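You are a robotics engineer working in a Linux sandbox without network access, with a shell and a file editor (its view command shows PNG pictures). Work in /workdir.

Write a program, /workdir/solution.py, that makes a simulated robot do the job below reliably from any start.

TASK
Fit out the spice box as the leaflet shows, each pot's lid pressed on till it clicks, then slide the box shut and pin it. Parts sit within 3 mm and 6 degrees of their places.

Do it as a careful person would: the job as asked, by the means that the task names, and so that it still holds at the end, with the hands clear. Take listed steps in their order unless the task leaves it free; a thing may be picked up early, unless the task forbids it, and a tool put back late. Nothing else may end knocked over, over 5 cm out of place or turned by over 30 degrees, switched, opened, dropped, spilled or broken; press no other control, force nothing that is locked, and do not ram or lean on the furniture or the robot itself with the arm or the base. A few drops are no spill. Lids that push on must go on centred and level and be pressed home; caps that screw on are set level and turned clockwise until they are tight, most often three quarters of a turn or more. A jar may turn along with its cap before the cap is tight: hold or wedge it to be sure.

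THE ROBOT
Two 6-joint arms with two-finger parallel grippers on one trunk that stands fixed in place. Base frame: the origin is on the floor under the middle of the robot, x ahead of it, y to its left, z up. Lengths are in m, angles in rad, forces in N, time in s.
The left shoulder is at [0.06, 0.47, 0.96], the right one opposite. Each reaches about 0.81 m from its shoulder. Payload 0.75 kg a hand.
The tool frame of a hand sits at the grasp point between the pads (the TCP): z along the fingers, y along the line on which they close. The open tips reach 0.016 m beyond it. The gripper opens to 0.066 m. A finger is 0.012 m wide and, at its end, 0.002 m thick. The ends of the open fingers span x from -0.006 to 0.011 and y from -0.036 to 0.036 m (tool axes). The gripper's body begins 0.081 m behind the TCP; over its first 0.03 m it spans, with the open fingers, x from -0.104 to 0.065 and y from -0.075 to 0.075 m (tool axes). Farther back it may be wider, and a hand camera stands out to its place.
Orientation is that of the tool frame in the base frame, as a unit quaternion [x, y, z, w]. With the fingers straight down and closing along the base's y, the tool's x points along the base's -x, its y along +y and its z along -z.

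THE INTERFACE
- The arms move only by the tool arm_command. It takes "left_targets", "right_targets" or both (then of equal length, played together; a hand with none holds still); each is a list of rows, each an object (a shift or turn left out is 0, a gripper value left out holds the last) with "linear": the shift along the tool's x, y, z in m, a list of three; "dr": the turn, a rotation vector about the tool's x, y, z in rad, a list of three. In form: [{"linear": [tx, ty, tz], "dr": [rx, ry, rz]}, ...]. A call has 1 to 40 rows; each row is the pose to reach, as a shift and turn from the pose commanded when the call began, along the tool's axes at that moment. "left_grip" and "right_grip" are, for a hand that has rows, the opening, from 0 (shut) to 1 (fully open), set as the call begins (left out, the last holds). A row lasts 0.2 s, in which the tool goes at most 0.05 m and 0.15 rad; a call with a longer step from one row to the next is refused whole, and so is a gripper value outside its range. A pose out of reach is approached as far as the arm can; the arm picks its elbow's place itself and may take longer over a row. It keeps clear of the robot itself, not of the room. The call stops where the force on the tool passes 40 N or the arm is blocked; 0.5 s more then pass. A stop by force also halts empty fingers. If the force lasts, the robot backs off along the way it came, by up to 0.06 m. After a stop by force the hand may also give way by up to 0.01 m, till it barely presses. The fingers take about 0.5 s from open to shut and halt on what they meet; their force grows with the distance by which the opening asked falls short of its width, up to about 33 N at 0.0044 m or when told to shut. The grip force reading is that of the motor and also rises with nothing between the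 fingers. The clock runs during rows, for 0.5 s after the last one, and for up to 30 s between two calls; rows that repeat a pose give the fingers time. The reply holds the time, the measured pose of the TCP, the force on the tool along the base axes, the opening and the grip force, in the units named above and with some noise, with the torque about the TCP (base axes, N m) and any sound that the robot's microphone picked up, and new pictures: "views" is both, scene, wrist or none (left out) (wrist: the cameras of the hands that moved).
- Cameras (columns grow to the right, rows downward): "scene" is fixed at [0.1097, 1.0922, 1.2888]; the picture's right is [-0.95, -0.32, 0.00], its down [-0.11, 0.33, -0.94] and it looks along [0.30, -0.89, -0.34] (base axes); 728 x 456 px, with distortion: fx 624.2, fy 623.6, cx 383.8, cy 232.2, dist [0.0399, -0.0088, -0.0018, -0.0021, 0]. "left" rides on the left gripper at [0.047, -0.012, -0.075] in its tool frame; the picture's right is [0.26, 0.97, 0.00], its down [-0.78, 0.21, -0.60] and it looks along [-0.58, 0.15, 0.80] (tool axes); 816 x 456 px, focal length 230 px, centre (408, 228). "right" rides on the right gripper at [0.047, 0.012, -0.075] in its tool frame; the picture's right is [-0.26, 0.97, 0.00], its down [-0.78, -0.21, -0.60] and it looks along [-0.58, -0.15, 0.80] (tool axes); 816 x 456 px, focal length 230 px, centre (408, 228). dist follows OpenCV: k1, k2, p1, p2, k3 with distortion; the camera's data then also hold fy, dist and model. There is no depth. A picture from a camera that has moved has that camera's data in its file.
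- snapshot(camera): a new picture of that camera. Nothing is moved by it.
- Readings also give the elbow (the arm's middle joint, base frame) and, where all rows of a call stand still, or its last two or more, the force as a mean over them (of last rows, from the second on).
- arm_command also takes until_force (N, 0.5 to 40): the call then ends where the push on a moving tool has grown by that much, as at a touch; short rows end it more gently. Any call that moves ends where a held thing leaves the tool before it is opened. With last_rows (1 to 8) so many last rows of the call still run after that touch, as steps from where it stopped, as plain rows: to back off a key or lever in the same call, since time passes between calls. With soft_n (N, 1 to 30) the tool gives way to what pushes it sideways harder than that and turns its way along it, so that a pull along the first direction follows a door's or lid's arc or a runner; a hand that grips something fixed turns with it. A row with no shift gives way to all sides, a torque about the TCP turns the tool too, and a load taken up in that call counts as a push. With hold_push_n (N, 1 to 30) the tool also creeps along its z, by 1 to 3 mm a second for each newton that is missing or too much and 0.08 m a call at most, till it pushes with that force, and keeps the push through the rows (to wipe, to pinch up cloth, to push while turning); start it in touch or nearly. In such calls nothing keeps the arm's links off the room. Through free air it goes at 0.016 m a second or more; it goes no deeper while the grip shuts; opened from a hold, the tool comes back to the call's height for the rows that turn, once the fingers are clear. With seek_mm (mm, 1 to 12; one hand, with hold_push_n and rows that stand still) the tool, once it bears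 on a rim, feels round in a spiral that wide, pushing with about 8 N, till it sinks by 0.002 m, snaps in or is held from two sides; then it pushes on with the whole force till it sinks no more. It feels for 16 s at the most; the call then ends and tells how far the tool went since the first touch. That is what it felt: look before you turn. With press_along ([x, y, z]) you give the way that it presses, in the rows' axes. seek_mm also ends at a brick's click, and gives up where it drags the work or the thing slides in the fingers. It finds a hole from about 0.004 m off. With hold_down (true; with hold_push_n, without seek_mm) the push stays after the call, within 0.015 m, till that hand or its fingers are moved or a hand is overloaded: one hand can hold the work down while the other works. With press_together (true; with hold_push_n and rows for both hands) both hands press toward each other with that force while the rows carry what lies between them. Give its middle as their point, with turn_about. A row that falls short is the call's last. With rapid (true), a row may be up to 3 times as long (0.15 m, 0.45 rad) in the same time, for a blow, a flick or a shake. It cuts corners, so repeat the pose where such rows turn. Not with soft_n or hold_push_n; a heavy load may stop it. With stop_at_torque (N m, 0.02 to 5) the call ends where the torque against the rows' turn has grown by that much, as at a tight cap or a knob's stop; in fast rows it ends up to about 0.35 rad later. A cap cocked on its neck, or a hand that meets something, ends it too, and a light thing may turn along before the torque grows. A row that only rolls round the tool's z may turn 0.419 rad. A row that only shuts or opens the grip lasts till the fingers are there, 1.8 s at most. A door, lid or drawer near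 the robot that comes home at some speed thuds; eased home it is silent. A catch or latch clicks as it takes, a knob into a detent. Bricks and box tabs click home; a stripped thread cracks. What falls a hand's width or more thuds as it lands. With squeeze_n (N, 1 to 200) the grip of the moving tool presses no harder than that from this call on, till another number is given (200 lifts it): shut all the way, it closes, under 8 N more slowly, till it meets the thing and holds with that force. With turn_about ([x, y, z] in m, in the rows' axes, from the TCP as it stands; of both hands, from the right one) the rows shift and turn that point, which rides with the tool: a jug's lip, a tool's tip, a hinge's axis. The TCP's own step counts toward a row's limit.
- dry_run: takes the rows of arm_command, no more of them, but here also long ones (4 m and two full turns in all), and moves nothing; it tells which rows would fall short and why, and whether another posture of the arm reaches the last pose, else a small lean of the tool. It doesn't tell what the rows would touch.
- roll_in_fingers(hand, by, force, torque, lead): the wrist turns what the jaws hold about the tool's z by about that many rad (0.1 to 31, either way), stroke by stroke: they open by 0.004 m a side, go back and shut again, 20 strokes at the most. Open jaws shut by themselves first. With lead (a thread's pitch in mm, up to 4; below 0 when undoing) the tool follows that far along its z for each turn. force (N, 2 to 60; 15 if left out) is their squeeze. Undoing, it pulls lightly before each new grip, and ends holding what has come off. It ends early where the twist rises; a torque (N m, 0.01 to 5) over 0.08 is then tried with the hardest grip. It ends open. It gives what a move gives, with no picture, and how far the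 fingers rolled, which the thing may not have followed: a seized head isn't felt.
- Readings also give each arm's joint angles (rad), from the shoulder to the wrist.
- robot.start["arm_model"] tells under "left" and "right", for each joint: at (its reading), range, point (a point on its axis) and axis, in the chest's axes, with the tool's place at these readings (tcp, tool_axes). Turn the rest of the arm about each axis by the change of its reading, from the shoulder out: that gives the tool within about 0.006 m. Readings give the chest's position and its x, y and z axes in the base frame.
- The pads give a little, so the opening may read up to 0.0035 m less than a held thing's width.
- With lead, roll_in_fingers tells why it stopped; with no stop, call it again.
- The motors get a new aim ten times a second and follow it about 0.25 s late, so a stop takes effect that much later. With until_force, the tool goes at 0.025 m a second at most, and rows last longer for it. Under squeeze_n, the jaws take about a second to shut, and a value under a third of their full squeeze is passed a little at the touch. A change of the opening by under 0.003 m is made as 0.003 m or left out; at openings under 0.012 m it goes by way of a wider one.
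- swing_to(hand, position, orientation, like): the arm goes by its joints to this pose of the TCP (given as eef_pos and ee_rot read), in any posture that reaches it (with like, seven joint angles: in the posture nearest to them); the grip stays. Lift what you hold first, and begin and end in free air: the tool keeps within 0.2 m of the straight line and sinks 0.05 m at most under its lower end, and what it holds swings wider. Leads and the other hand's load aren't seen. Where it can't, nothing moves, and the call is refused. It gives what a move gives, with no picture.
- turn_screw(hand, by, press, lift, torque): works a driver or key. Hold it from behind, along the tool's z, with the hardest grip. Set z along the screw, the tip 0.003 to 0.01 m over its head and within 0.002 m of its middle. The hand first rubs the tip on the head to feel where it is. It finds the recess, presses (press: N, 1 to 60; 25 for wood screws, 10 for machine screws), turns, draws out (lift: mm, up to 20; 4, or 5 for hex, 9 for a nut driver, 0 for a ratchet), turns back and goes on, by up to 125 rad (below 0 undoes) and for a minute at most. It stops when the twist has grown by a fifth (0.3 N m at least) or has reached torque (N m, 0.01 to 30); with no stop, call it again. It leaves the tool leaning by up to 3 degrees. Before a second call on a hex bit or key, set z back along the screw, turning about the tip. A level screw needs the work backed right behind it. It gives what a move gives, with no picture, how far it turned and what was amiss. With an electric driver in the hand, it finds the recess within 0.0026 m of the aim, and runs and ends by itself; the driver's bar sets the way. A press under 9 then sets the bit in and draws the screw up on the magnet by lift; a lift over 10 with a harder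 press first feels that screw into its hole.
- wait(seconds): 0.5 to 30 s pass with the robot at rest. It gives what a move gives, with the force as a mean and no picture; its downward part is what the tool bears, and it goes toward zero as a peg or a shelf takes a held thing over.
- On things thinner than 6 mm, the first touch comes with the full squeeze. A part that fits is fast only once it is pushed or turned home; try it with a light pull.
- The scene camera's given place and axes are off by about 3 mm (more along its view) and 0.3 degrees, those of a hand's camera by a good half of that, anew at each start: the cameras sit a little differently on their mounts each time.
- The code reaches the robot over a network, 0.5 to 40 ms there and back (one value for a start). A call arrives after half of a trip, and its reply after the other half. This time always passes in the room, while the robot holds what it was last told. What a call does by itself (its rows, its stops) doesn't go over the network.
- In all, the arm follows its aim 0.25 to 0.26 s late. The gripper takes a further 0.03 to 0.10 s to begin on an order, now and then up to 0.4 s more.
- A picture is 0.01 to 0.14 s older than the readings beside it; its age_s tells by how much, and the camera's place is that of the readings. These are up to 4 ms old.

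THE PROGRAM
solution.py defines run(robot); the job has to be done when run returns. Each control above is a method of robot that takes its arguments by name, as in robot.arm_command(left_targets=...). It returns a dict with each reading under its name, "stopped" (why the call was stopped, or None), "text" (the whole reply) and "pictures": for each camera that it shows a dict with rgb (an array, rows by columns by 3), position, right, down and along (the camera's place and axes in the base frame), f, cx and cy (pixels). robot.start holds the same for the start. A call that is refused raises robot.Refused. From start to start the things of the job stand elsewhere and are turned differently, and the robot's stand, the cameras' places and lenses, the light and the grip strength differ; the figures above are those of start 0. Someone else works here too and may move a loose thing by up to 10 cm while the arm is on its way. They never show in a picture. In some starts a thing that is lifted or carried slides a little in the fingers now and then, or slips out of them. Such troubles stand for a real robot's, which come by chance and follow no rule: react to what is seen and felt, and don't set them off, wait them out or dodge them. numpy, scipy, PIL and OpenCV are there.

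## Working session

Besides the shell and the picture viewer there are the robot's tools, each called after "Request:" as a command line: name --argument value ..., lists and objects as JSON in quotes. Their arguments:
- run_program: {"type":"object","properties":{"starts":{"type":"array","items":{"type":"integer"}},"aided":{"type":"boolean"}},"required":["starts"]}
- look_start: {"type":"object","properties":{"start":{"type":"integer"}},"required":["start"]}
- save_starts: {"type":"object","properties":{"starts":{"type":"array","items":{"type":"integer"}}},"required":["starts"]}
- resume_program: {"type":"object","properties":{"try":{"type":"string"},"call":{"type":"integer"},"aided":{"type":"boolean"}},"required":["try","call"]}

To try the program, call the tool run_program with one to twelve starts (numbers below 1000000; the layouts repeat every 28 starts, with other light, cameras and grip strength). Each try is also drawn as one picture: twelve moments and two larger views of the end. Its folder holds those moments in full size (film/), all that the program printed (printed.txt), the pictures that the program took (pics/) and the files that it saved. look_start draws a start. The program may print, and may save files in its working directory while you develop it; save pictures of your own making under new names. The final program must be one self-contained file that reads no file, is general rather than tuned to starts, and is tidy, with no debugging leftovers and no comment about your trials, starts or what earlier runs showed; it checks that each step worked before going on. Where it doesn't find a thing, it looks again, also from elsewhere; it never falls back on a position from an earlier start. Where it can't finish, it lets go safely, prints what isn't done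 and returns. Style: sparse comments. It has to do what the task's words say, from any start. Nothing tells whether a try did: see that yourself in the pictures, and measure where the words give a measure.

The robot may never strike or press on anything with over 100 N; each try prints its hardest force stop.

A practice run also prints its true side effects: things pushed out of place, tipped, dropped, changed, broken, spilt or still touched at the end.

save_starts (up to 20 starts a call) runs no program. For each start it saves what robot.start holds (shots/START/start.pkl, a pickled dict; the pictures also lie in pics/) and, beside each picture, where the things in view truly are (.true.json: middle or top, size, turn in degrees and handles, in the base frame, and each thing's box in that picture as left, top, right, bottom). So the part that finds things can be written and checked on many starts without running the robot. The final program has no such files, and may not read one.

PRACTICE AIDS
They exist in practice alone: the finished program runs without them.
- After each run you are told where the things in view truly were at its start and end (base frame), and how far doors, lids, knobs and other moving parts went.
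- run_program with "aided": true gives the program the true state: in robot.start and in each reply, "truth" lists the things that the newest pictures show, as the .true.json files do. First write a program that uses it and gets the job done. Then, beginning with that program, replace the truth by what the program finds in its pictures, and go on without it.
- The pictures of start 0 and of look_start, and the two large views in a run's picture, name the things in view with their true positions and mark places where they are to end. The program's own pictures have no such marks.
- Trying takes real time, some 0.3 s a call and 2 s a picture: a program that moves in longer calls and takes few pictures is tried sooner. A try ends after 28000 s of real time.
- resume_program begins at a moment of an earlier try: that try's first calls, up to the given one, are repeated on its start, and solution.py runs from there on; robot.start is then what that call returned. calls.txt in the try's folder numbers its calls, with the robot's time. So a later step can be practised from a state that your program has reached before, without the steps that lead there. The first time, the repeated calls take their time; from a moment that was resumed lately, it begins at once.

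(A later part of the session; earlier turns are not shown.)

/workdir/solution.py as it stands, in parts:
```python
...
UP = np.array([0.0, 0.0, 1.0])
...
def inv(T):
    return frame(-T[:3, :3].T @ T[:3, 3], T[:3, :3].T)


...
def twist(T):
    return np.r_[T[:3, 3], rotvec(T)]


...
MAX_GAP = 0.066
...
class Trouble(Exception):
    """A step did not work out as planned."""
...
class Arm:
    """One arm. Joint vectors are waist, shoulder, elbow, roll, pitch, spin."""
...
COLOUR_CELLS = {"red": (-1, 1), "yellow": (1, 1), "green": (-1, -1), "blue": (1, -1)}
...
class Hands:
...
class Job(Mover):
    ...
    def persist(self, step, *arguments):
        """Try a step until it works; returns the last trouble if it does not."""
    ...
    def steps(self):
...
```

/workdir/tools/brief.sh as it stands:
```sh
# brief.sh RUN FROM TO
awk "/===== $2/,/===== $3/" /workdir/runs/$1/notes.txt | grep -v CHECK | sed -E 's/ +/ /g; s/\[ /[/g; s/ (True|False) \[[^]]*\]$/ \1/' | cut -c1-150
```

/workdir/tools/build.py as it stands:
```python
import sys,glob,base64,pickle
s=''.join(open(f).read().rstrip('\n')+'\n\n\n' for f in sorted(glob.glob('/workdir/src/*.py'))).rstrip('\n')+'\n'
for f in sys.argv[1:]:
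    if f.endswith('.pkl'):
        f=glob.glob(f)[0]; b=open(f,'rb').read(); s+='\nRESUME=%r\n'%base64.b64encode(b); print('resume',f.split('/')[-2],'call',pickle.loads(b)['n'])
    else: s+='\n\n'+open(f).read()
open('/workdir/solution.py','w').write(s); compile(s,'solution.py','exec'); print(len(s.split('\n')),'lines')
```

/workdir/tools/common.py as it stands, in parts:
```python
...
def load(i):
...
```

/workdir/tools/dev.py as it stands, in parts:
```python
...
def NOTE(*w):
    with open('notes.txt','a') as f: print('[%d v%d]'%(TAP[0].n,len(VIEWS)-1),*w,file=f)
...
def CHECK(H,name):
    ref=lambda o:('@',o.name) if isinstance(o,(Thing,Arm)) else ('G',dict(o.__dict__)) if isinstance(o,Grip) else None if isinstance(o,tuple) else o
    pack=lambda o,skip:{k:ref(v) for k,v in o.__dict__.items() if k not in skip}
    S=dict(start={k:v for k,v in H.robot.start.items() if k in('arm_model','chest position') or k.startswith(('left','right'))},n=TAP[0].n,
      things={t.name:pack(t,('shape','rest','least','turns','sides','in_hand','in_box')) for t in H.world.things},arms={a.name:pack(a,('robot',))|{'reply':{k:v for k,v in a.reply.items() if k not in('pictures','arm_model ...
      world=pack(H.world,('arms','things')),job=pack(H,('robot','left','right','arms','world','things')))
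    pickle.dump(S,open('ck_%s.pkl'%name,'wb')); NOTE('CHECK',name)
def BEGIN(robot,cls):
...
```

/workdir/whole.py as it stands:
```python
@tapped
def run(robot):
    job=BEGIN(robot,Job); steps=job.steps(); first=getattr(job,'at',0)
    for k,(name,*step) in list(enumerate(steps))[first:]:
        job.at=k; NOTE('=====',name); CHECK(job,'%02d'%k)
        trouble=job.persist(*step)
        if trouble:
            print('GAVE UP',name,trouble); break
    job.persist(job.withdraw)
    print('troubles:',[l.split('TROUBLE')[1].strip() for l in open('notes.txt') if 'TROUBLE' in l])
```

Request:
run_program --starts '[140,141,142,143,144,145,146,147,148,149,150,151]'

```text
start 140: the program ran to its end; ended at 125 s after 51 calls; force stops 0; side effects: none; picture: runs/025_start140/film.png
truly, at the start (base frame, m): spice box middle [0.467, -0.235, 0.774], turned 3.0 degrees; slotted divider middle [0.585, -0.35, 0.765], turned -90.0 degrees; slotted divider middle [0.625, -0.35, 0.765], turned -90.0 degrees; red spice pot middle [0.462, -0.081, 0.756], turned 21.0 degrees; yellow spice pot middle [0.508, 0.197, 0.756], turned -118.0 degrees; green spice pot middle [0.701, 0.268, 0.756], turned 33.0 degrees; blue spice pot middle [0.574, -0.082, 0.756], turned -138.0 degrees; sliding lid middle [0.459, -0.459, 0.749], turned -163.0 degrees; locking pin middle [0.647, -0.118, 0.747], turned 153.0 degrees; red pot lid middle [0.393, 0.209, 0.751], turned -176.0 degrees; yellow pot lid middle [0.555, 0.111, 0.751], turned 56.0 degrees; green pot lid middle [0.437, 0.112, 0.751], turned 103.0 degrees; blue pot lid middle [0.456, 0.022, 0.751], turned -163.0 degrees
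truly, at the end (base frame, m): spice box middle [0.467, -0.235, 0.774], turned 3.0 degrees; slotted divider middle [0.585, -0.35, 0.765], turned -90.0 degrees; slotted divider middle [0.625, -0.35, 0.765], turned -90.0 degrees; red spice pot middle [0.462, -0.081, 0.756], turned 21.0 degrees; yellow spice pot middle [0.508, 0.197, 0.756], turned -118.0 degrees; green spice pot middle [0.701, 0.268, 0.756], turned 33.0 degrees; blue spice pot middle [0.574, -0.082, 0.756], turned -138.0 degrees; sliding lid middle [0.459, -0.459, 0.749], turned -163.0 degrees; locking pin middle [0.647, -0.118, 0.747], turned 153.0 degrees; red pot lid middle [0.393, 0.209, 0.751], turned -176.0 degrees; yellow pot lid middle [0.555, 0.111, 0.751], turned 56.0 degrees; green pot lid middle [0.437, 0.112, 0.751], turned 103.0 degrees; blue pot lid middle [0.456, 0.022, 0.751], turned -163.0 degrees; leaflet middle [0.818, -0.095, 0.873], turned -93.0 degrees
e "solution.py", line 2078, in run
    job.at=k; NOTE('=====',name); CHECK(job,'%02d'%k)
                                  ~~~~~^^^^^^^^^^^^^^
  File "solution.py", line 2052, in CHECK
    pickle.dump(S,open('ck_%s.pkl'%name,'wb')); NOTE('CHECK',name)
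    ~~~~~~~~~~~^^^^^^^^^^^^^^^^^^^^^^^^^^^^^^^
_pickle.PicklingError: Can't pickle <class '<run_path>.Thing'>: import of module '<run_path>' failed

start 141: the program ran to its end; ended at 126 s after 51 calls; force stops 0; side effects: none; picture: runs/025_start141/film.png
truly, at the start (base frame, m): spice box middle [0.523, -0.093, 0.774], turned -85.0 degrees; slotted divider middle [0.585, -0.35, 0.765], turned -90.0 degrees; slotted divider middle [0.625, -0.35, 0.765], turned -90.0 degrees; red spice pot middle [0.427, 0.037, 0.756], turned -171.0 degrees; yellow spice pot middle [0.581, 0.284, 0.756], turned -166.0 degrees; green spice pot middle [0.486, 0.159, 0.756], turned 117.0 degrees; blue spice pot middle [0.397, -0.052, 0.756], turned -159.0 degrees; sliding lid middle [0.45, -0.335, 0.749], turned 168.0 degrees; locking pin middle [0.535, -0.498, 0.747], turned 152.0 degrees; red pot lid middle [0.451, 0.295, 0.751], turned 88.0 degrees; yellow pot lid middle [0.569, 0.049, 0.751], turned -138.0 degrees; green pot lid middle [0.673, 0.142, 0.751], turned -99.0 degrees; blue pot lid middle [0.592, 0.154, 0.751], turned -175.0 degrees
truly, at the end (base frame, m): spice box middle [0.523, -0.093, 0.774], turned -85.0 degrees; slotted divider middle [0.585, -0.35, 0.765], turned -90.0 degrees; slotted divider middle [0.625, -0.35, 0.765], turned -90.0 degrees; red spice pot middle [0.427, 0.037, 0.756], turned -171.0 degrees; yellow spice pot middle [0.581, 0.284, 0.756], turned -166.0 degrees; green spice pot middle [0.486, 0.159, 0.756], turned 117.0 degrees; blue spice pot middle [0.397, -0.052, 0.756], turned -159.0 degrees; sliding lid middle [0.45, -0.335, 0.749], turned 168.0 degrees; locking pin middle [0.535, -0.498, 0.747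], turned 152.0 degrees; red pot lid middle [0.451, 0.295, 0.751], turned 88.0 degrees; yellow pot lid middle [0.569, 0.049, 0.751], turned -138.0 degrees; green pot lid middle [0.673, 0.142, 0.751], turned -99.0 degrees; blue pot lid middle [0.592, 0.154, 0.751], turned -175.0 degrees; leaflet middle [0.807, -0.18, 0.873], turned -89.0 degrees
e "solution.py", line 2078, in run
    job.at=k; NOTE('=====',name); CHECK(job,'%02d'%k)
                                  ~~~~~^^^^^^^^^^^^^^
  File "solution.py", line 2052, in CHECK
    pickle.dump(S,open('ck_%s.pkl'%name,'wb')); NOTE('CHECK',name)
    ~~~~~~~~~~~^^^^^^^^^^^^^^^^^^^^^^^^^^^^^^^
_pickle.PicklingError: Can't pickle <class '<run_path>.Thing'>: import of module '<run_path>' failed

start 142: the program ran to its end; ended at 129 s after 51 calls; force stops 0; side effects: none; picture: runs/025_start142/film.png
truly, at the start (base frame, m): spice box middle [0.458, -0.243, 0.774], turned -88.0 degrees; slotted divider middle [0.585, -0.3, 0.765], turned -90.0 degrees; slotted divider middle [0.625, -0.3, 0.765], turned -90.0 degrees; red spice pot middle [0.447, -0.059, 0.756], turned 107.0 degrees; yellow spice pot middle [0.481, 0.109, 0.756], turned -74.0 degrees; green spice pot middle [0.537, 0.002, 0.756], turned 176.0 degrees; blue spice pot middle [0.4, 0.053, 0.756], turned 136.0 degrees; sliding lid middle [0.481, -0.443, 0.749], turned 84.0 degrees; locking pin middle [0.619, -0.178, 0.747], turned 140.0 degrees; red pot lid middle [0.57, 0.222, 0.751], turned 155.0 degrees; yellow pot lid middle [0.429, 0.264, 0.751], turned -41.0 degrees; green pot lid middle [0.699, 0.26, 0.751], turned -56.0 degrees; blue pot lid middle [0.553, 0.309, 0.751], turned 88.0 degrees
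truly, at the end (base frame, m): spice box middle [0.458, -0.243, 0.774], turned -88.0 degrees; slotted divider middle [0.585, -0.3, 0.765], turned -90.0 degrees; slotted divider middle [0.625, -0.3, 0.765], turned -90.0 degrees; red spice pot middle [0.447, -0.059, 0.756], turned 107.0 degrees; yellow spice pot middle [0.481, 0.109, 0.756], turned -74.0 degrees; green spice pot middle [0.537, 0.002, 0.756], turned 176.0 degrees; blue spice pot middle [0.4, 0.053, 0.756], turned 136.0 degrees; sliding lid middle [0.481, -0.443, 0.749], turned 84.0 degrees; locking pin middle [0.619, -0.178, 0.747], turned 140.0 degrees; red pot lid middle [0.57, 0.222, 0.751], turned 155.0 degrees; yellow pot lid middle [0.429, 0.264, 0.751], turned -41.0 degrees; green pot lid middle [0.699, 0.26, 0.751], turned -56.0 degrees; blue pot lid middle [0.553, 0.309, 0.751], turned 88.0 degrees; leaflet middle [0.778, -0.13, 0.873], turned -96.0 degrees
e "solution.py", line 2078, in run
    job.at=k; NOTE('=====',name); CHECK(job,'%02d'%k)
                                  ~~~~~^^^^^^^^^^^^^^
  File "solution.py", line 2052, in CHECK
    pickle.dump(S,open('ck_%s.pkl'%name,'wb')); NOTE('CHECK',name)
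    ~~~~~~~~~~~^^^^^^^^^^^^^^^^^^^^^^^^^^^^^^^
_pickle.PicklingError: Can't pickle <class '<run_path>.Thing'>: import of module '<run_path>' failed

start 143: the program ran to its end; ended at 121 s after 51 calls; force stops 0; side effects: none; picture: runs/025_start143/film.png
truly, at the start (base frame, m): spice box middle [0.415, -0.101, 0.774], turned 56.0 degrees; slotted divider middle [0.535, -0.3, 0.765], turned -90.0 degrees; slotted divider middle [0.575, -0.3, 0.765], turned -90.0 degrees; red spice pot middle [0.577, -0.025, 0.756], turned -128.0 degrees; yellow spice pot middle [0.395, 0.281, 0.756], turned -143.0 degrees; green spice pot middle [0.35, 0.071, 0.756], turned 94.0 degrees; blue spice pot middle [0.587, -0.116, 0.756], turned -3.0 degrees; sliding lid middle [0.394, -0.378, 0.749], turned -11.0 degrees; locking pin middle [0.622, -0.185, 0.747], turned 84.0 degrees; red pot lid middle [0.466, 0.057, 0.751], turned 98.0 degrees; yellow pot lid middle [0.605, 0.08, 0.751], turned 120.0 degrees; green pot lid middle [0.363, 0.367, 0.751], turned -49.0 degrees; blue pot lid middle [0.467, 0.161, 0.751], turned 99.0 degrees
truly, at the end (base frame, m): spice box middle [0.415, -0.101, 0.774], turned 56.0 degrees; slotted divider middle [0.535, -0.3, 0.765], turned -90.0 degrees; slotted divider middle [0.575, -0.3, 0.765], turned -90.0 degrees; red spice pot middle [0.577, -0.025, 0.756], turned -128.0 degrees; yellow spice pot middle [0.395, 0.281, 0.756], turned -143.0 degrees; green spice pot middle [0.35, 0.071, 0.756], turned 94.0 degrees; blue spice pot middle [0.587, -0.116, 0.756], turned -3.0 degrees; sliding lid middle [0.394, -0.378, 0.749], turned -11.0 degrees; locking pin middle [0.622, -0.185, 0.747], turned 84.0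 degrees; red pot lid middle [0.466, 0.057, 0.751], turned 98.0 degrees; yellow pot lid middle [0.605, 0.08, 0.751], turned 120.0 degrees; green pot lid middle [0.363, 0.367, 0.751], turned -49.0 degrees; blue pot lid middle [0.467, 0.161, 0.751], turned 99.0 degrees; leaflet middle [0.774, -0.108, 0.873], turned -92.0 degrees
e "solution.py", line 2078, in run
    job.at=k; NOTE('=====',name); CHECK(job,'%02d'%k)
                                  ~~~~~^^^^^^^^^^^^^^
  File "solution.py", line 2052, in CHECK
    pickle.dump(S,open('ck_%s.pkl'%name,'wb')); NOTE('CHECK',name)
    ~~~~~~~~~~~^^^^^^^^^^^^^^^^^^^^^^^^^^^^^^^
_pickle.PicklingError: Can't pickle <class '<run_path>.Thing'>: import of module '<run_path>' failed

start 144: the program ran to its end; ended at 122 s after 51 calls; force stops 0; side effects: none; picture: runs/025_start144/film.png
truly, at the start (base frame, m): spice box middle [0.408, -0.114, 0.774], turned -89.0 degrees; slotted divider middle [0.535, -0.35, 0.765], turned -90.0 degrees; slotted divider middle [0.575, -0.35, 0.765], turned -90.0 degrees; red spice pot middle [0.397, -0.313, 0.756], turned 172.0 degrees; yellow spice pot middle [0.528, 0.05, 0.756], turned -149.0 degrees; green spice pot middle [0.563, -0.038, 0.756], turned 162.0 degrees; blue spice pot middle [0.367, 0.041, 0.756], turned 110.0 degrees; sliding lid middle [0.429, -0.47, 0.749], turned 97.0 degrees; locking pin middle [0.506, -0.251, 0.747], turned 107.0 degrees; red pot lid middle [0.39, 0.305, 0.751], turned -164.0 degrees; yellow pot lid middle [0.555, 0.222, 0.751], turned 4.0 degrees; green pot lid middle [0.471, 0.184, 0.751], turned -59.0 degrees; blue pot lid middle [0.365, 0.165, 0.751], turned -162.0 degrees
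truly, at the end (base frame, m): spice box middle [0.408, -0.114, 0.774], turned -89.0 degrees; slotted divider middle [0.535, -0.35, 0.765], turned -90.0 degrees; slotted divider middle [0.575, -0.35, 0.765], turned -90.0 degrees; red spice pot middle [0.397, -0.313, 0.756], turned 172.0 degrees; yellow spice pot middle [0.528, 0.05, 0.756], turned -149.0 degrees; green spice pot middle [0.563, -0.038, 0.756], turned 162.0 degrees; blue spice pot middle [0.367, 0.041, 0.756], turned 110.0 degrees; sliding lid middle [0.429, -0.47, 0.749], turned 97.0 degrees; locking pin middle [0.506, -0.251, 0.747], turned 107.0 degrees; red pot lid middle [0.39, 0.305, 0.751], turned -164.0 degrees; yellow pot lid middle [0.555, 0.222, 0.751], turned 4.0 degrees; green pot lid middle [0.471, 0.184, 0.751], turned -59.0 degrees; blue pot lid middle [0.365, 0.165, 0.751], turned -162.0 degrees; leaflet middle [0.757, -0.059, 0.873], turned -89.0 degrees
e "solution.py", line 2078, in run
    job.at=k; NOTE('=====',name); CHECK(job,'%02d'%k)
                                  ~~~~~^^^^^^^^^^^^^^
  File "solution.py", line 2052, in CHECK
    pickle.dump(S,open('ck_%s.pkl'%name,'wb')); NOTE('CHECK',name)
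    ~~~~~~~~~~~^^^^^^^^^^^^^^^^^^^^^^^^^^^^^^^
_pickle.PicklingError: Can't pickle <class '<run_path>.Thing'>: import of module '<run_path>' failed

start 145: the program ran to its end; ended at 129 s after 51 calls; force stops 0; side effects: none; picture: runs/025_start145/film.png
truly, at the start (base frame, m): spice box middle [0.532, -0.164, 0.774], turned 162.0 degrees; slotted divider middle [0.535, -0.35, 0.765], turned -90.0 degrees; slotted divider middle [0.575, -0.35, 0.765], turned -90.0 degrees; red spice pot middle [0.35, 0.205, 0.756], turned -107.0 degrees; yellow spice pot middle [0.429, 0.079, 0.756], turned 12.0 degrees; green spice pot middle [0.565, 0.178, 0.756], turned 101.0 degrees; blue spice pot middle [0.356, -0.001, 0.756], turned 108.0 degrees; sliding lid middle [0.4, -0.44, 0.749], turned 97.0 degrees; locking pin middle [0.502, -0.554, 0.747], turned 82.0 degrees; red pot lid middle [0.439, 0.292, 0.751], turned -153.0 degrees; yellow pot lid middle [0.559, 0.017, 0.751], turned 114.0 degrees; green pot lid middle [0.369, -0.115, 0.751], turned 114.0 degrees; blue pot lid middle [0.48, 0.16, 0.751], turned 8.0 degrees
truly, at the end (base frame, m): spice box middle [0.532, -0.164, 0.774], turned 162.0 degrees; slotted divider middle [0.535, -0.35, 0.765], turned -90.0 degrees; slotted divider middle [0.575, -0.35, 0.765], turned -90.0 degrees; red spice pot middle [0.35, 0.205, 0.756], turned -107.0 degrees; yellow spice pot middle [0.429, 0.079, 0.756], turned 12.0 degrees; green spice pot middle [0.565, 0.178, 0.756], turned 101.0 degrees; blue spice pot middle [0.356, -0.001, 0.756], turned 108.0 degrees; sliding lid middle [0.4, -0.44, 0.749], turned 97.0 degrees; locking pin middle [0.502, -0.554, 0.747], turned 82.0 degrees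; red pot lid middle [0.439, 0.292, 0.751], turned -153.0 degrees; yellow pot lid middle [0.559, 0.017, 0.751], turned 114.0 degrees; green pot lid middle [0.369, -0.115, 0.751], turned 114.0 degrees; blue pot lid middle [0.48, 0.16, 0.751], turned 8.0 degrees; leaflet middle [0.756, -0.231, 0.873], turned -85.0 degrees
e "solution.py", line 2078, in run
    job.at=k; NOTE('=====',name); CHECK(job,'%02d'%k)
                                  ~~~~~^^^^^^^^^^^^^^
  File "solution.py", line 2052, in CHECK
    pickle.dump(S,open('ck_%s.pkl'%name,'wb')); NOTE('CHECK',name)
    ~~~~~~~~~~~^^^^^^^^^^^^^^^^^^^^^^^^^^^^^^^
_pickle.PicklingError: Can't pickle <class '<run_path>.Thing'>: import of module '<run_path>' failed

start 146: the program ran to its end; ended at 127 s after 51 calls; force stops 0; side effects: none; picture: runs/025_start146/film.png
truly, at the start (base frame, m): spice box middle [0.482, -0.167, 0.774], turned 52.0 degrees; slotted divider middle [0.585, -0.35, 0.765], turned -90.0 degrees; slotted divider middle [0.625, -0.35, 0.765], turned -90.0 degrees; red spice pot middle [0.54, -0.005, 0.756], turned -87.0 degrees; yellow spice pot middle [0.447, 0.114, 0.756], turned -81.0 degrees; green spice pot middle [0.418, 0.328, 0.756], turned -109.0 degrees; blue spice pot middle [0.458, 0.23, 0.756], turned 151.0 degrees; sliding lid middle [0.451, -0.38, 0.749], turned 94.0 degrees; locking pin middle [0.634, -0.52, 0.747], turned -117.0 degrees; red pot lid middle [0.506, 0.324, 0.751], turned -15.0 degrees; yellow pot lid middle [0.612, 0.1, 0.751], turned 173.0 degrees; green pot lid middle [0.634, -0.041, 0.751], turned 132.0 degrees; blue pot lid middle [0.647, 0.223, 0.751], turned -29.0 degrees
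truly, at the end (base frame, m): spice box middle [0.482, -0.167, 0.774], turned 52.0 degrees; slotted divider middle [0.585, -0.35, 0.765], turned -90.0 degrees; slotted divider middle [0.625, -0.35, 0.765], turned -90.0 degrees; red spice pot middle [0.54, -0.005, 0.756], turned -87.0 degrees; yellow spice pot middle [0.447, 0.114, 0.756], turned -81.0 degrees; green spice pot middle [0.418, 0.328, 0.756], turned -109.0 degrees; blue spice pot middle [0.458, 0.23, 0.756], turned 151.0 degrees; sliding lid middle [0.451, -0.38, 0.749], turned 94.0 degrees; locking pin middle [0.634, -0.52, 0.747], turned -117.0 degrees; red pot lid middle [0.506, 0.324, 0.751], turned -15.0 degrees; yellow pot lid middle [0.612, 0.1, 0.751], turned 173.0 degrees; green pot lid middle [0.634, -0.041, 0.751], turned 132.0 degrees; blue pot lid middle [0.647, 0.223, 0.751], turned -29.0 degrees; leaflet middle [0.818, -0.142, 0.873], turned -89.0 degrees
e "solution.py", line 2078, in run
    job.at=k; NOTE('=====',name); CHECK(job,'%02d'%k)
                                  ~~~~~^^^^^^^^^^^^^^
  File "solution.py", line 2052, in CHECK
    pickle.dump(S,open('ck_%s.pkl'%name,'wb')); NOTE('CHECK',name)
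    ~~~~~~~~~~~^^^^^^^^^^^^^^^^^^^^^^^^^^^^^^^
_pickle.PicklingError: Can't pickle <class '<run_path>.Thing'>: import of module '<run_path>' failed

start 147: the program ran to its end; ended at 125 s after 51 calls; force stops 0; side effects: none; picture: runs/025_start147/film.png
truly, at the start (base frame, m): spice box middle [0.399, -0.178, 0.774], turned 178.0 degrees; slotted divider middle [0.535, -0.35, 0.765], turned -90.0 degrees; slotted divider middle [0.575, -0.35, 0.765], turned -90.0 degrees; red spice pot middle [0.493, -0.027, 0.756], turned -109.0 degrees; yellow spice pot middle [0.397, 0.246, 0.756], turned 19.0 degrees; green spice pot middle [0.585, 0.016, 0.756], turned -133.0 degrees; blue spice pot middle [0.339, -0.027, 0.756], turned 149.0 degrees; sliding lid middle [0.431, -0.481, 0.749], turned 87.0 degrees; locking pin middle [0.522, -0.163, 0.747], turned -4.0 degrees; red pot lid middle [0.593, 0.157, 0.751], turned -105.0 degrees; yellow pot lid middle [0.58, -0.088, 0.751], turned -108.0 degrees; green pot lid middle [0.387, 0.062, 0.751], turned -64.0 degrees; blue pot lid middle [0.529, 0.252, 0.751], turned -64.0 degrees
truly, at the end (base frame, m): spice box middle [0.399, -0.178, 0.774], turned 178.0 degrees; slotted divider middle [0.535, -0.35, 0.765], turned -90.0 degrees; slotted divider middle [0.575, -0.35, 0.765], turned -90.0 degrees; red spice pot middle [0.493, -0.027, 0.756], turned -109.0 degrees; yellow spice pot middle [0.397, 0.246, 0.756], turned 19.0 degrees; green spice pot middle [0.585, 0.016, 0.756], turned -133.0 degrees; blue spice pot middle [0.339, -0.027, 0.756], turned 149.0 degrees; sliding lid middle [0.431, -0.481, 0.749], turned 87.0 degrees; locking pin middle [0.522, -0.163, 0.747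], turned -4.0 degrees; red pot lid middle [0.593, 0.157, 0.751], turned -105.0 degrees; yellow pot lid middle [0.58, -0.088, 0.751], turned -108.0 degrees; green pot lid middle [0.387, 0.062, 0.751], turned -64.0 degrees; blue pot lid middle [0.529, 0.252, 0.751], turned -64.0 degrees
e "solution.py", line 2078, in run
    job.at=k; NOTE('=====',name); CHECK(job,'%02d'%k)
                                  ~~~~~^^^^^^^^^^^^^^
  File "solution.py", line 2052, in CHECK
    pickle.dump(S,open('ck_%s.pkl'%name,'wb')); NOTE('CHECK',name)
    ~~~~~~~~~~~^^^^^^^^^^^^^^^^^^^^^^^^^^^^^^^
_pickle.PicklingError: Can't pickle <class '<run_path>.Thing'>: import of module '<run_path>' failed

start 148: the program ran to its end; ended at 123 s after 51 calls; force stops 0; side effects: none; picture: runs/025_start148/film.png
truly, at the start (base frame, m): spice box middle [0.443, -0.126, 0.774], turned 152.0 degrees; slotted divider middle [0.535, -0.35, 0.765], turned -90.0 degrees; slotted divider middle [0.575, -0.35, 0.765], turned -90.0 degrees; red spice pot middle [0.387, 0.287, 0.756], turned 175.0 degrees; yellow spice pot middle [0.611, 0.106, 0.756], turned 112.0 degrees; green spice pot middle [0.482, 0.16, 0.756], turned 17.0 degrees; blue spice pot middle [0.37, 0.042, 0.756], turned -81.0 degrees; sliding lid middle [0.423, -0.33, 0.749], turned 81.0 degrees; locking pin middle [0.508, -0.528, 0.747], turned 83.0 degrees; red pot lid middle [0.596, 0.269, 0.751], turned -63.0 degrees; yellow pot lid middle [0.475, 0.037, 0.751], turned 1.0 degrees; green pot lid middle [0.604, -0.209, 0.751], turned -136.0 degrees; blue pot lid middle [0.509, 0.291, 0.751], turned 36.0 degrees
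truly, at the end (base frame, m): spice box middle [0.443, -0.126, 0.774], turned 152.0 degrees; slotted divider middle [0.535, -0.35, 0.765], turned -90.0 degrees; slotted divider middle [0.575, -0.35, 0.765], turned -90.0 degrees; red spice pot middle [0.387, 0.287, 0.756], turned 175.0 degrees; yellow spice pot middle [0.611, 0.106, 0.756], turned 112.0 degrees; green spice pot middle [0.482, 0.16, 0.756], turned 17.0 degrees; blue spice pot middle [0.37, 0.042, 0.756], turned -81.0 degrees; sliding lid middle [0.423, -0.33, 0.749], turned 81.0 degrees; locking pin middle [0.508, -0.528, 0.747], turned 83.0 degrees; red pot lid middle [0.596, 0.269, 0.751], turned -63.0 degrees; yellow pot lid middle [0.475, 0.037, 0.751], turned 1.0 degrees; green pot lid middle [0.604, -0.209, 0.751], turned -136.0 degrees; blue pot lid middle [0.509, 0.291, 0.751], turned 36.0 degrees; leaflet middle [0.764, -0.115, 0.873], turned -88.0 degrees
e "solution.py", line 2078, in run
    job.at=k; NOTE('=====',name); CHECK(job,'%02d'%k)
                                  ~~~~~^^^^^^^^^^^^^^
  File "solution.py", line 2052, in CHECK
    pickle.dump(S,open('ck_%s.pkl'%name,'wb')); NOTE('CHECK',name)
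    ~~~~~~~~~~~^^^^^^^^^^^^^^^^^^^^^^^^^^^^^^^
_pickle.PicklingError: Can't pickle <class '<run_path>.Thing'>: import of module '<run_path>' failed

start 149: the program ran to its end; ended at 128 s after 51 calls; force stops 0; side effects: none; picture: runs/025_start149/film.png
truly, at the start (base frame, m): spice box middle [0.457, -0.225, 0.774], turned 103.0 degrees; slotted divider middle [0.585, -0.35, 0.765], turned -90.0 degrees; slotted divider middle [0.625, -0.35, 0.765], turned -90.0 degrees; red spice pot middle [0.46, 0.032, 0.756], turned 39.0 degrees; yellow spice pot middle [0.73, 0.17, 0.756], turned 107.0 degrees; green spice pot middle [0.573, 0.027, 0.756], turned -109.0 degrees; blue spice pot middle [0.431, -0.058, 0.756], turned -113.0 degrees; sliding lid middle [0.464, -0.468, 0.749], turned -68.0 degrees; locking pin middle [0.633, -0.248, 0.747], turned -52.0 degrees; red pot lid middle [0.485, 0.287, 0.751], turned -152.0 degrees; yellow pot lid middle [0.631, -0.089, 0.751], turned 38.0 degrees; green pot lid middle [0.564, 0.108, 0.751], turned -13.0 degrees; blue pot lid middle [0.432, 0.198, 0.751], turned -96.0 degrees
truly, at the end (base frame, m): spice box middle [0.457, -0.225, 0.774], turned 103.0 degrees; slotted divider middle [0.585, -0.35, 0.765], turned -90.0 degrees; slotted divider middle [0.625, -0.35, 0.765], turned -90.0 degrees; red spice pot middle [0.46, 0.032, 0.756], turned 39.0 degrees; yellow spice pot middle [0.73, 0.17, 0.756], turned 107.0 degrees; green spice pot middle [0.573, 0.027, 0.756], turned -109.0 degrees; blue spice pot middle [0.431, -0.058, 0.756], turned -113.0 degrees; sliding lid middle [0.464, -0.468, 0.749], turned -68.0 degrees; locking pin middle [0.633, -0.248, 0.747], turned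 -52.0 degrees; red pot lid middle [0.485, 0.287, 0.751], turned -152.0 degrees; yellow pot lid middle [0.631, -0.089, 0.751], turned 38.0 degrees; green pot lid middle [0.564, 0.108, 0.751], turned -13.0 degrees; blue pot lid middle [0.432, 0.198, 0.751], turned -96.0 degrees; leaflet middle [0.811, -0.123, 0.873], turned -94.0 degrees
e "solution.py", line 2078, in run
    job.at=k; NOTE('=====',name); CHECK(job,'%02d'%k)
                                  ~~~~~^^^^^^^^^^^^^^
  File "solution.py", line 2052, in CHECK
    pickle.dump(S,open('ck_%s.pkl'%name,'wb')); NOTE('CHECK',name)
    ~~~~~~~~~~~^^^^^^^^^^^^^^^^^^^^^^^^^^^^^^^
_pickle.PicklingError: Can't pickle <class '<run_path>.Thing'>: import of module '<run_path>' failed

start 150: the program ran to its end; ended at 132 s after 51 calls; force stops 0; side effects: none; picture: runs/025_start150/film.png
truly, at the start (base frame, m): spice box middle [0.434, -0.096, 0.774], turned -112.0 degrees; slotted divider middle [0.535, -0.3, 0.765], turned -90.0 degrees; slotted divider middle [0.575, -0.3, 0.765], turned -90.0 degrees; red spice pot middle [0.58, -0.09, 0.756], turned -97.0 degrees; yellow spice pot middle [0.61, 0.104, 0.756], turned 177.0 degrees; green spice pot middle [0.611, 0.334, 0.756], turned 35.0 degrees; blue spice pot middle [0.393, 0.065, 0.756], turned 29.0 degrees; sliding lid middle [0.421, -0.318, 0.749], turned 104.0 degrees; locking pin middle [0.512, -0.498, 0.747], turned 36.0 degrees; red pot lid middle [0.352, 0.213, 0.751], turned -18.0 degrees; yellow pot lid middle [0.479, 0.103, 0.751], turned 47.0 degrees; green pot lid middle [0.362, 0.373, 0.751], turned 91.0 degrees; blue pot lid middle [0.576, 0.241, 0.751], turned 45.0 degrees
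truly, at the end (base frame, m): spice box middle [0.434, -0.096, 0.774], turned -112.0 degrees; slotted divider middle [0.535, -0.3, 0.765], turned -90.0 degrees; slotted divider middle [0.575, -0.3, 0.765], turned -90.0 degrees; red spice pot middle [0.58, -0.09, 0.756], turned -97.0 degrees; yellow spice pot middle [0.61, 0.104, 0.756], turned 177.0 degrees; green spice pot middle [0.611, 0.334, 0.756], turned 35.0 degrees; blue spice pot middle [0.393, 0.065, 0.756], turned 29.0 degrees; sliding lid middle [0.421, -0.318, 0.749], turned 104.0 degrees; locking pin middle [0.512, -0.498, 0.747], turned 36.0 degrees; red pot lid middle [0.352, 0.213, 0.751], turned -18.0 degrees; yellow pot lid middle [0.479, 0.103, 0.751], turned 47.0 degrees; green pot lid middle [0.362, 0.373, 0.751], turned 91.0 degrees; blue pot lid middle [0.576, 0.241, 0.751], turned 45.0 degrees; leaflet middle [0.765, -0.162, 0.873], turned -93.0 degrees
e "solution.py", line 2078, in run
    job.at=k; NOTE('=====',name); CHECK(job,'%02d'%k)
                                  ~~~~~^^^^^^^^^^^^^^
  File "solution.py", line 2052, in CHECK
    pickle.dump(S,open('ck_%s.pkl'%name,'wb')); NOTE('CHECK',name)
    ~~~~~~~~~~~^^^^^^^^^^^^^^^^^^^^^^^^^^^^^^^
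_pickle.PicklingError: Can't pickle <class '<run_path>.Thing'>: import of module '<run_path>' failed

start 151: the program ran to its end; ended at 126 s after 51 calls; force stops 0; side effects: none; picture: runs/025_start151/film.png
truly, at the start (base frame, m): spice box middle [0.556, -0.144, 0.774], turned 32.0 degrees; slotted divider middle [0.585, -0.35, 0.765], turned -90.0 degrees; slotted divider middle [0.625, -0.35, 0.765], turned -90.0 degrees; red spice pot middle [0.489, 0.026, 0.756], turned -144.0 degrees; yellow spice pot middle [0.454, 0.216, 0.756], turned 6.0 degrees; green spice pot middle [0.541, 0.279, 0.756], turned -69.0 degrees; blue spice pot middle [0.444, 0.123, 0.756], turned 44.0 degrees; sliding lid middle [0.462, -0.422, 0.749], turned 136.0 degrees; locking pin middle [0.444, -0.278, 0.747], turned 81.0 degrees; red pot lid middle [0.419, 0.299, 0.751], turned -88.0 degrees; yellow pot lid middle [0.58, 0.106, 0.751], turned 34.0 degrees; green pot lid middle [0.6, 0.026, 0.751], turned -83.0 degrees; blue pot lid middle [0.379, 0.224, 0.751], turned 15.0 degrees
truly, at the end (base frame, m): spice box middle [0.556, -0.144, 0.774], turned 32.0 degrees; slotted divider middle [0.585, -0.35, 0.765], turned -90.0 degrees; slotted divider middle [0.625, -0.35, 0.765], turned -90.0 degrees; red spice pot middle [0.489, 0.026, 0.756], turned -144.0 degrees; yellow spice pot middle [0.454, 0.216, 0.756], turned 6.0 degrees; green spice pot middle [0.541, 0.279, 0.756], turned -69.0 degrees; blue spice pot middle [0.444, 0.123, 0.756], turned 44.0 degrees; sliding lid middle [0.462, -0.422, 0.749], turned 136.0 degrees; locking pin middle [0.444, -0.278, 0.747], turned 81.0 degrees; red pot lid middle [0.419, 0.299, 0.751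], turned -88.0 degrees; yellow pot lid middle [0.58, 0.106, 0.751], turned 34.0 degrees; green pot lid middle [0.6, 0.026, 0.751], turned -83.0 degrees; blue pot lid middle [0.379, 0.224, 0.751], turned 15.0 degrees; leaflet middle [0.824, -0.12, 0.873], turned -90.0 degrees
e "solution.py", line 2078, in run
    job.at=k; NOTE('=====',name); CHECK(job,'%02d'%k)
                                  ~~~~~^^^^^^^^^^^^^^
  File "solution.py", line 2052, in CHECK
    pickle.dump(S,open('ck_%s.pkl'%name,'wb')); NOTE('CHECK',name)
    ~~~~~~~~~~~^^^^^^^^^^^^^^^^^^^^^^^^^^^^^^^
_pickle.PicklingError: Can't pickle <class '<run_path>.Thing'>: import of module '<run_path>' failed
```

```bash
cd /workdir; sed -i "s/job=pack(H,('robot','left','right','arms','world','things'))/job=pack(H,('robot','left','right','arms','world','things','seen'))/" tools/dev.py; grep -h orient runs/025_*/notes.txt | sed -E 's/ +/ /g' | cut -d' ' -f4- | paste - - ; grep -l TROUBLE runs/025*/notes.txt; grep -B6 "slipped" runs/0{1,2}*/notes.txt | cut -c1-150 | grep -v track | head -40; python3 tools/build.py tools/dev.py whole.py
```

```text
box 7 [83.1 63.3 66.6 62.6]	rack 6 [72. 55.3]
box 7 [91.3 75.8 70.1 67.8]	rack 8 [88.6 72.7]
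box 7 [91.1 72.6 73.5 70. ]	rack 8 [85.2 66.9]
box 7 [87.9 65.9 69.3 73.5]	rack 7 [85.1 67.5]
box 8 [92.5 77.9 72.6 71.6]	rack 7 [87.8 71.2]
box 10 [84.2 65.1 68.7 63.7]	rack 7 [82.9 65.8]
box 8 [89.3 66.3 69.7 69.2]	rack 6 [87.9 69.4]
box 8 [86.2 66.2 71.8 66.5]	rack 7 [77.9 62.1]
box 6 [86.4 59.8 70.2 64. ]	rack 7 [79.6 63.6]
box 7 [87.2 68.5 68.8 68.5]	rack 8 [82.2 64.3]
box 7 [87.4 69.4 71.7 64.6]	rack 7 [82.5 65.8]
box 8 [88.6 67.8 68.6 69.5]	rack 6 [82.4 64.8]
2084 lines
```

Request:
run_program --starts '[140]'

```text
start 140: the program ran to its end; ended at 1307 s after 735 calls; force stops 0; side effects: none; picture: runs/026_start140/film.png
truly, at the start (base frame, m): spice box middle [0.467, -0.235, 0.774], turned 3.0 degrees; slotted divider middle [0.585, -0.35, 0.765], turned -90.0 degrees; slotted divider middle [0.625, -0.35, 0.765], turned -90.0 degrees; red spice pot middle [0.462, -0.081, 0.756], turned 21.0 degrees; yellow spice pot middle [0.508, 0.197, 0.756], turned -118.0 degrees; green spice pot middle [0.701, 0.268, 0.756], turned 33.0 degrees; blue spice pot middle [0.574, -0.082, 0.756], turned -138.0 degrees; sliding lid middle [0.459, -0.459, 0.749], turned -163.0 degrees; locking pin middle [0.647, -0.118, 0.747], turned 153.0 degrees; red pot lid middle [0.393, 0.209, 0.751], turned -176.0 degrees; yellow pot lid middle [0.555, 0.111, 0.751], turned 56.0 degrees; green pot lid middle [0.437, 0.112, 0.751], turned 103.0 degrees; blue pot lid middle [0.456, 0.022, 0.751], turned -163.0 degrees
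truly, at the end (base frame, m): spice box middle [0.447, -0.308, 0.774], turned 106.0 degrees; sliding lid middle [0.446, -0.305, 0.806], turned 107.0 degrees; locking pin middle [0.428, -0.244, 0.807], turned 62.0 degrees; green pot lid middle [0.488, -0.332, 0.783], turned 119.0 degrees; blue pot lid middle [0.469, -0.271, 0.783], turned 109.0 degrees
troubles: []
```

```bash
cd /workdir; bash tools/brief.sh 026_start140 "slide the box" "xx" | grep -v feel | head -50; grep -l "slip" runs/0{1,2}*/notes.txt; grep -h -B3 "leaves\|left the\|slipped" runs/0{1,2}*/notes.txt | sed -E 's/ +/ /g' | cut -c1-170 | head -30
```

```text
[618 v171] ===== slide the box shut
[619 v171] fetch sliding lid (np.float64(0.4), 0.15)
[621 v172] track sliding lid q 0.67 seen 0.74 like 1.00 False
[621 v172] take sliding lid True
[624 v173] track sliding lid q 0.61 seen 0.70 like 0.99 False
[624 v173] take sliding lid True
[627 v173] err [0.3 0.6 0.8 -2.5 1. 4.7]
[628 v173] gap 13.4 [0.1 -0. 0.3 -2. -2.1 7.3]
[635 v176] rel [0.8 0.2 -1. -4.1 3.8 -2.3] True
[641 v177] rel [0.7 -0.7 0.4 -2.9 -2.3 0.8] True
[645 v178] rel [-0.2 0.2 0.6 -6.9 8.4 -0.3] True
[649 v179] rel [0.8 0.5 1.3 -7. 6.5 -3.7] True
[652 v180] rel [-1.7 0.7 1.8 -0.3 7. 1.9] True
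[655 v181] rel [1.7 -0.7 1.5 -4.8 -0.8 4.8] True
[660 v182] rel [-0.5 -0. 1.4 -5.1 -2.5 -1.5] False
[666 v183] shove [0.7 -1.7 1.2 1.4 -1.6 -6.6]
[667 v183] shove [2.9 -5.1 1.3 -0.9 -2. -14.9]
[670 v184] locate sliding lid q 0.85 seen 0.55 like 0.50 [0.1 -0.8 -0.2 4.6 -1.3 -1.3]
[670 v184] confirm sliding lid True
[670 v184] ===== pin it
[671 v184] fetch pin None
[671 v184] relocate pin present inf ('right', np.float64(1.89), 0.75, array([448., -520., -1309.]), 'total 1.81')
[673 v185] track pin q 0.81 seen 1.00 like 0.70 [-0.1 -4.6 2.3 -190.1 1.8 -0.9]
[673 v185] take pin True
[674 v185] fetch pin None
[674 v185] relocate pin present inf ('right', np.float64(2.18), 0.95, array([448., -520., -1309.]), 'total 1.81')
[676 v186] take pin True
[681 v187] take pin True
[685 v187] err [0.6 0.2 0.4 0.7 -2.8 -2.1]
[686 v187] gap 12.2 [1. -0.6 0.1 -3.1 -2.2 -5.8]
[694 v189] fetch pin (np.float64(0.68), 0.6)
[696 v190] take pin True
[698 v191] take pin True
[700 v191] err [-0.6 0.4 -1. 9.6 -5.3 0.6]
[701 v191] gap 12.4 [-2. 0.4 -0.7 15. -1.4 0.1]
[710 v194] rel [0.6 0.4 36.8 -0.3 -15.2 -3.7] True
[713 v195] rel [-1.1 1.1 33.8 0.8 6.3 0.4] True
[716 v196] rel [-0. -1.2 32.8 -0.9 5.8 -0.1] True
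[719 v197] rel [-0.4 1. 34.2 11.3 -6.5 -2. ] True
[722 v198] rel [-0.3 0.4 21.4 4.1 1.3 -0.2] True
[724 v199] rel [0. 0.3 11.3 2.9 0.1 0.4] True
[727 v200] rel [0.3 0.6 0.5 0.6 1.5 -4.3] True
[728 v200] push 2 [-0.5 -0.6 -0.2 -3. 3.6 0.5]
[729 v200] push 5 [-0.1 0.2 0.2 -11.4 -3.5 10.2]
[731 v201] rel [0.6 0.8 0.3 3.6 2.8 -3.7] True
[734 v202] locate pin q 0.64 seen 0.57 like 0.17 [0.2 -0.4 -0.2 -2.3 3.1 0. ]
[734 v202] confirm pin True
[735 v202] real 988 s
[120 v43] err [ 0.4 0. -0.5 0.6 1.4 -0.9]
[121 v43] gap 2.9 [ 0.7 0.3 -1. -2.1 -1.4 -0.8]
[123 v44] feel upper divider q 0.70 0.71 seen 0.32 gap 2.9 [ -1.4 0.3 0.5 4. -0.4 -13.5]
[124 v44] >> stopped in row 5 (right hand): the held thing left the tool; the commanded pose is now the measured one ['stopped in row 5 (right hand): the held thing left 
[124 v44] TROUBLE the right arm was stopped: stopped in row 5 (right hand): the held thing left the tool; the commanded pose is now the measured one
--
[562 v156] err [-2.2 -0.7 -0.8 -1.8 14.2 1.7]
[563 v156] gap 13.5 [-1.4 -1.1 -1.1 -0.5 10. 1.8]
[565 v157] feel sliding lid q 0.82 0.82 seen 0.58 gap 13.5 [-1.5 -0.1 1.6 -0.1 -4.9 -2.4]
[566 v157] >> stopped in row 26 (right hand): the held thing left the tool; the commanded pose is now the measured one ['stopped in row 26 (right hand): the held thing le
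[566 v157] TROUBLE the right arm was stopped: stopped in row 26 (right hand): the held thing left the tool; the commanded pose is now the measured one
--
[573 v167] take sliding lid True [-0. 0.4 0. 0. 0. -4.2]
[577 v167] err [ -0.3 -0. -0.3 4.1 -2.2 -11. ]
[578 v167] gap 13.6 [-1. -0.2 -0.6 2.3 -0. -9. ]
[579 v167] >> stopped in row 4 (right hand): the held thing left the tool; the commanded pose is now the measured one ['stopped in row 4 (right hand): the held thing left
[579 v167] TROUBLE the right arm was stopped: stopped in row 4 (right hand): the held thing left the tool; the commanded pose is now the measured one
```

```bash
cd /workdir; cat > drop.py <<'EOF'
import zlib
DROPS={}; CARRY_ON=[0]
def _carrying(fn):
    def g(s,*a,**k):
        CARRY_ON[0]+=1
        try: return fn(s,*a,**k)
        finally: CARRY_ON[0]-=1
    return g
Hands.travel=_carrying(Hands.travel); Hands.lift=_carrying(Hands.lift)
_send=Arm.send
def send(s,aims,gap=None,**o):
    t=s.held
    if t and t.name in DROPS and CARRY_ON[0] and len(aims)>1:
        k=DROPS[t.name]; DROPS[t.name]-=len(aims)
        if k<len(aims):
            del DROPS[t.name]; _send(s,aims[:max(k,1)],gap,**o); s.held=None
            _send(s,[s.sent]*2,min(s.gap+0.012,MAX_GAP)); _send(s,[s.sent]*4,0); s.held=t
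            NOTE('DROPPED',t.name,twist(t.pose)*1000,'box',twist(inv(JOB[0].box.pose)@t.pose)[:3]*1000 if JOB[0].box.known and t.name!='box' else '','gap',s.gap)
            raise Trouble('simulated slip of the '+t.name)
    return _send(s,aims,gap,**o)
Arm.send=send
JOB=[]
@tapped
def run(robot):
    rng=np.random.default_rng(zlib.crc32(repr(robot.start['left_eef_pos']).encode()))
    job=BEGIN(robot,Job); JOB.append(job); steps=job.steps(); first=getattr(job,'at',0); c=list(COLOUR_CELLS)
    for name in PICK(rng,c): DROPS[name]=int(rng.integers(3,32))
    NOTE('plan',DROPS)
    for k,(name,*step) in list(enumerate(steps))[first:]:
        job.at=k; NOTE('=====',name); CHECK(job,'%02d'%k)
        trouble=job.persist(*step)
        if trouble:
            print('GAVE UP',name,trouble); break
    job.persist(job.withdraw)
    print('troubles:',[l.split('TROUBLE')[1].strip() for l in open('notes.txt') if 'TROUBLE' in l])
def PICK(rng,c): return [[rng.choice(['lower divider','upper divider'])],[rng.choice(c)+' pot'],[rng.choice(c)+' pot lid','sliding lid','pin'],[rng.choice(c)+' pot lid','sliding lid','pin']][rng.integers(4)]
EOF
python3 tools/build.py tools/dev.py drop.py; cp solution.py /tmp/drop_build.py; python3 - <<'EOF'
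import pickle,zlib,numpy as np
for i in range(12):
    st=pickle.load(open('/workdir/shots/%d/start.pkl'%i,'rb')); rng=np.random.default_rng(zlib.crc32(repr(st['left_eef_pos']).encode())); c=['red','yellow','green','blue']
    print(i,[[rng.choice(['lower divider','upper divider'])],[rng.choice(c)+' pot'],[rng.choice(c)+' pot lid','sliding lid','pin'],[rng.choice(c)+' pot lid','sliding lid','pin']][rng.integers(4)])
EOF
```

```text
2110 lines
0 ['yellow pot lid', 'sliding lid', 'pin']
1 ['yellow pot lid', 'sliding lid', 'pin']
2 ['blue pot lid', 'sliding lid', 'pin']
3 ['red pot lid', 'sliding lid', 'pin']
4 ['blue pot']
5 ['red pot lid', 'sliding lid', 'pin']
6 [np.str_('lower divider')]
7 ['green pot lid', 'sliding lid', 'pin']
8 ['red pot lid', 'sliding lid', 'pin']
9 ['yellow pot']
10 ['blue pot lid', 'sliding lid', 'pin']
11 ['green pot lid', 'sliding lid', 'pin']
```

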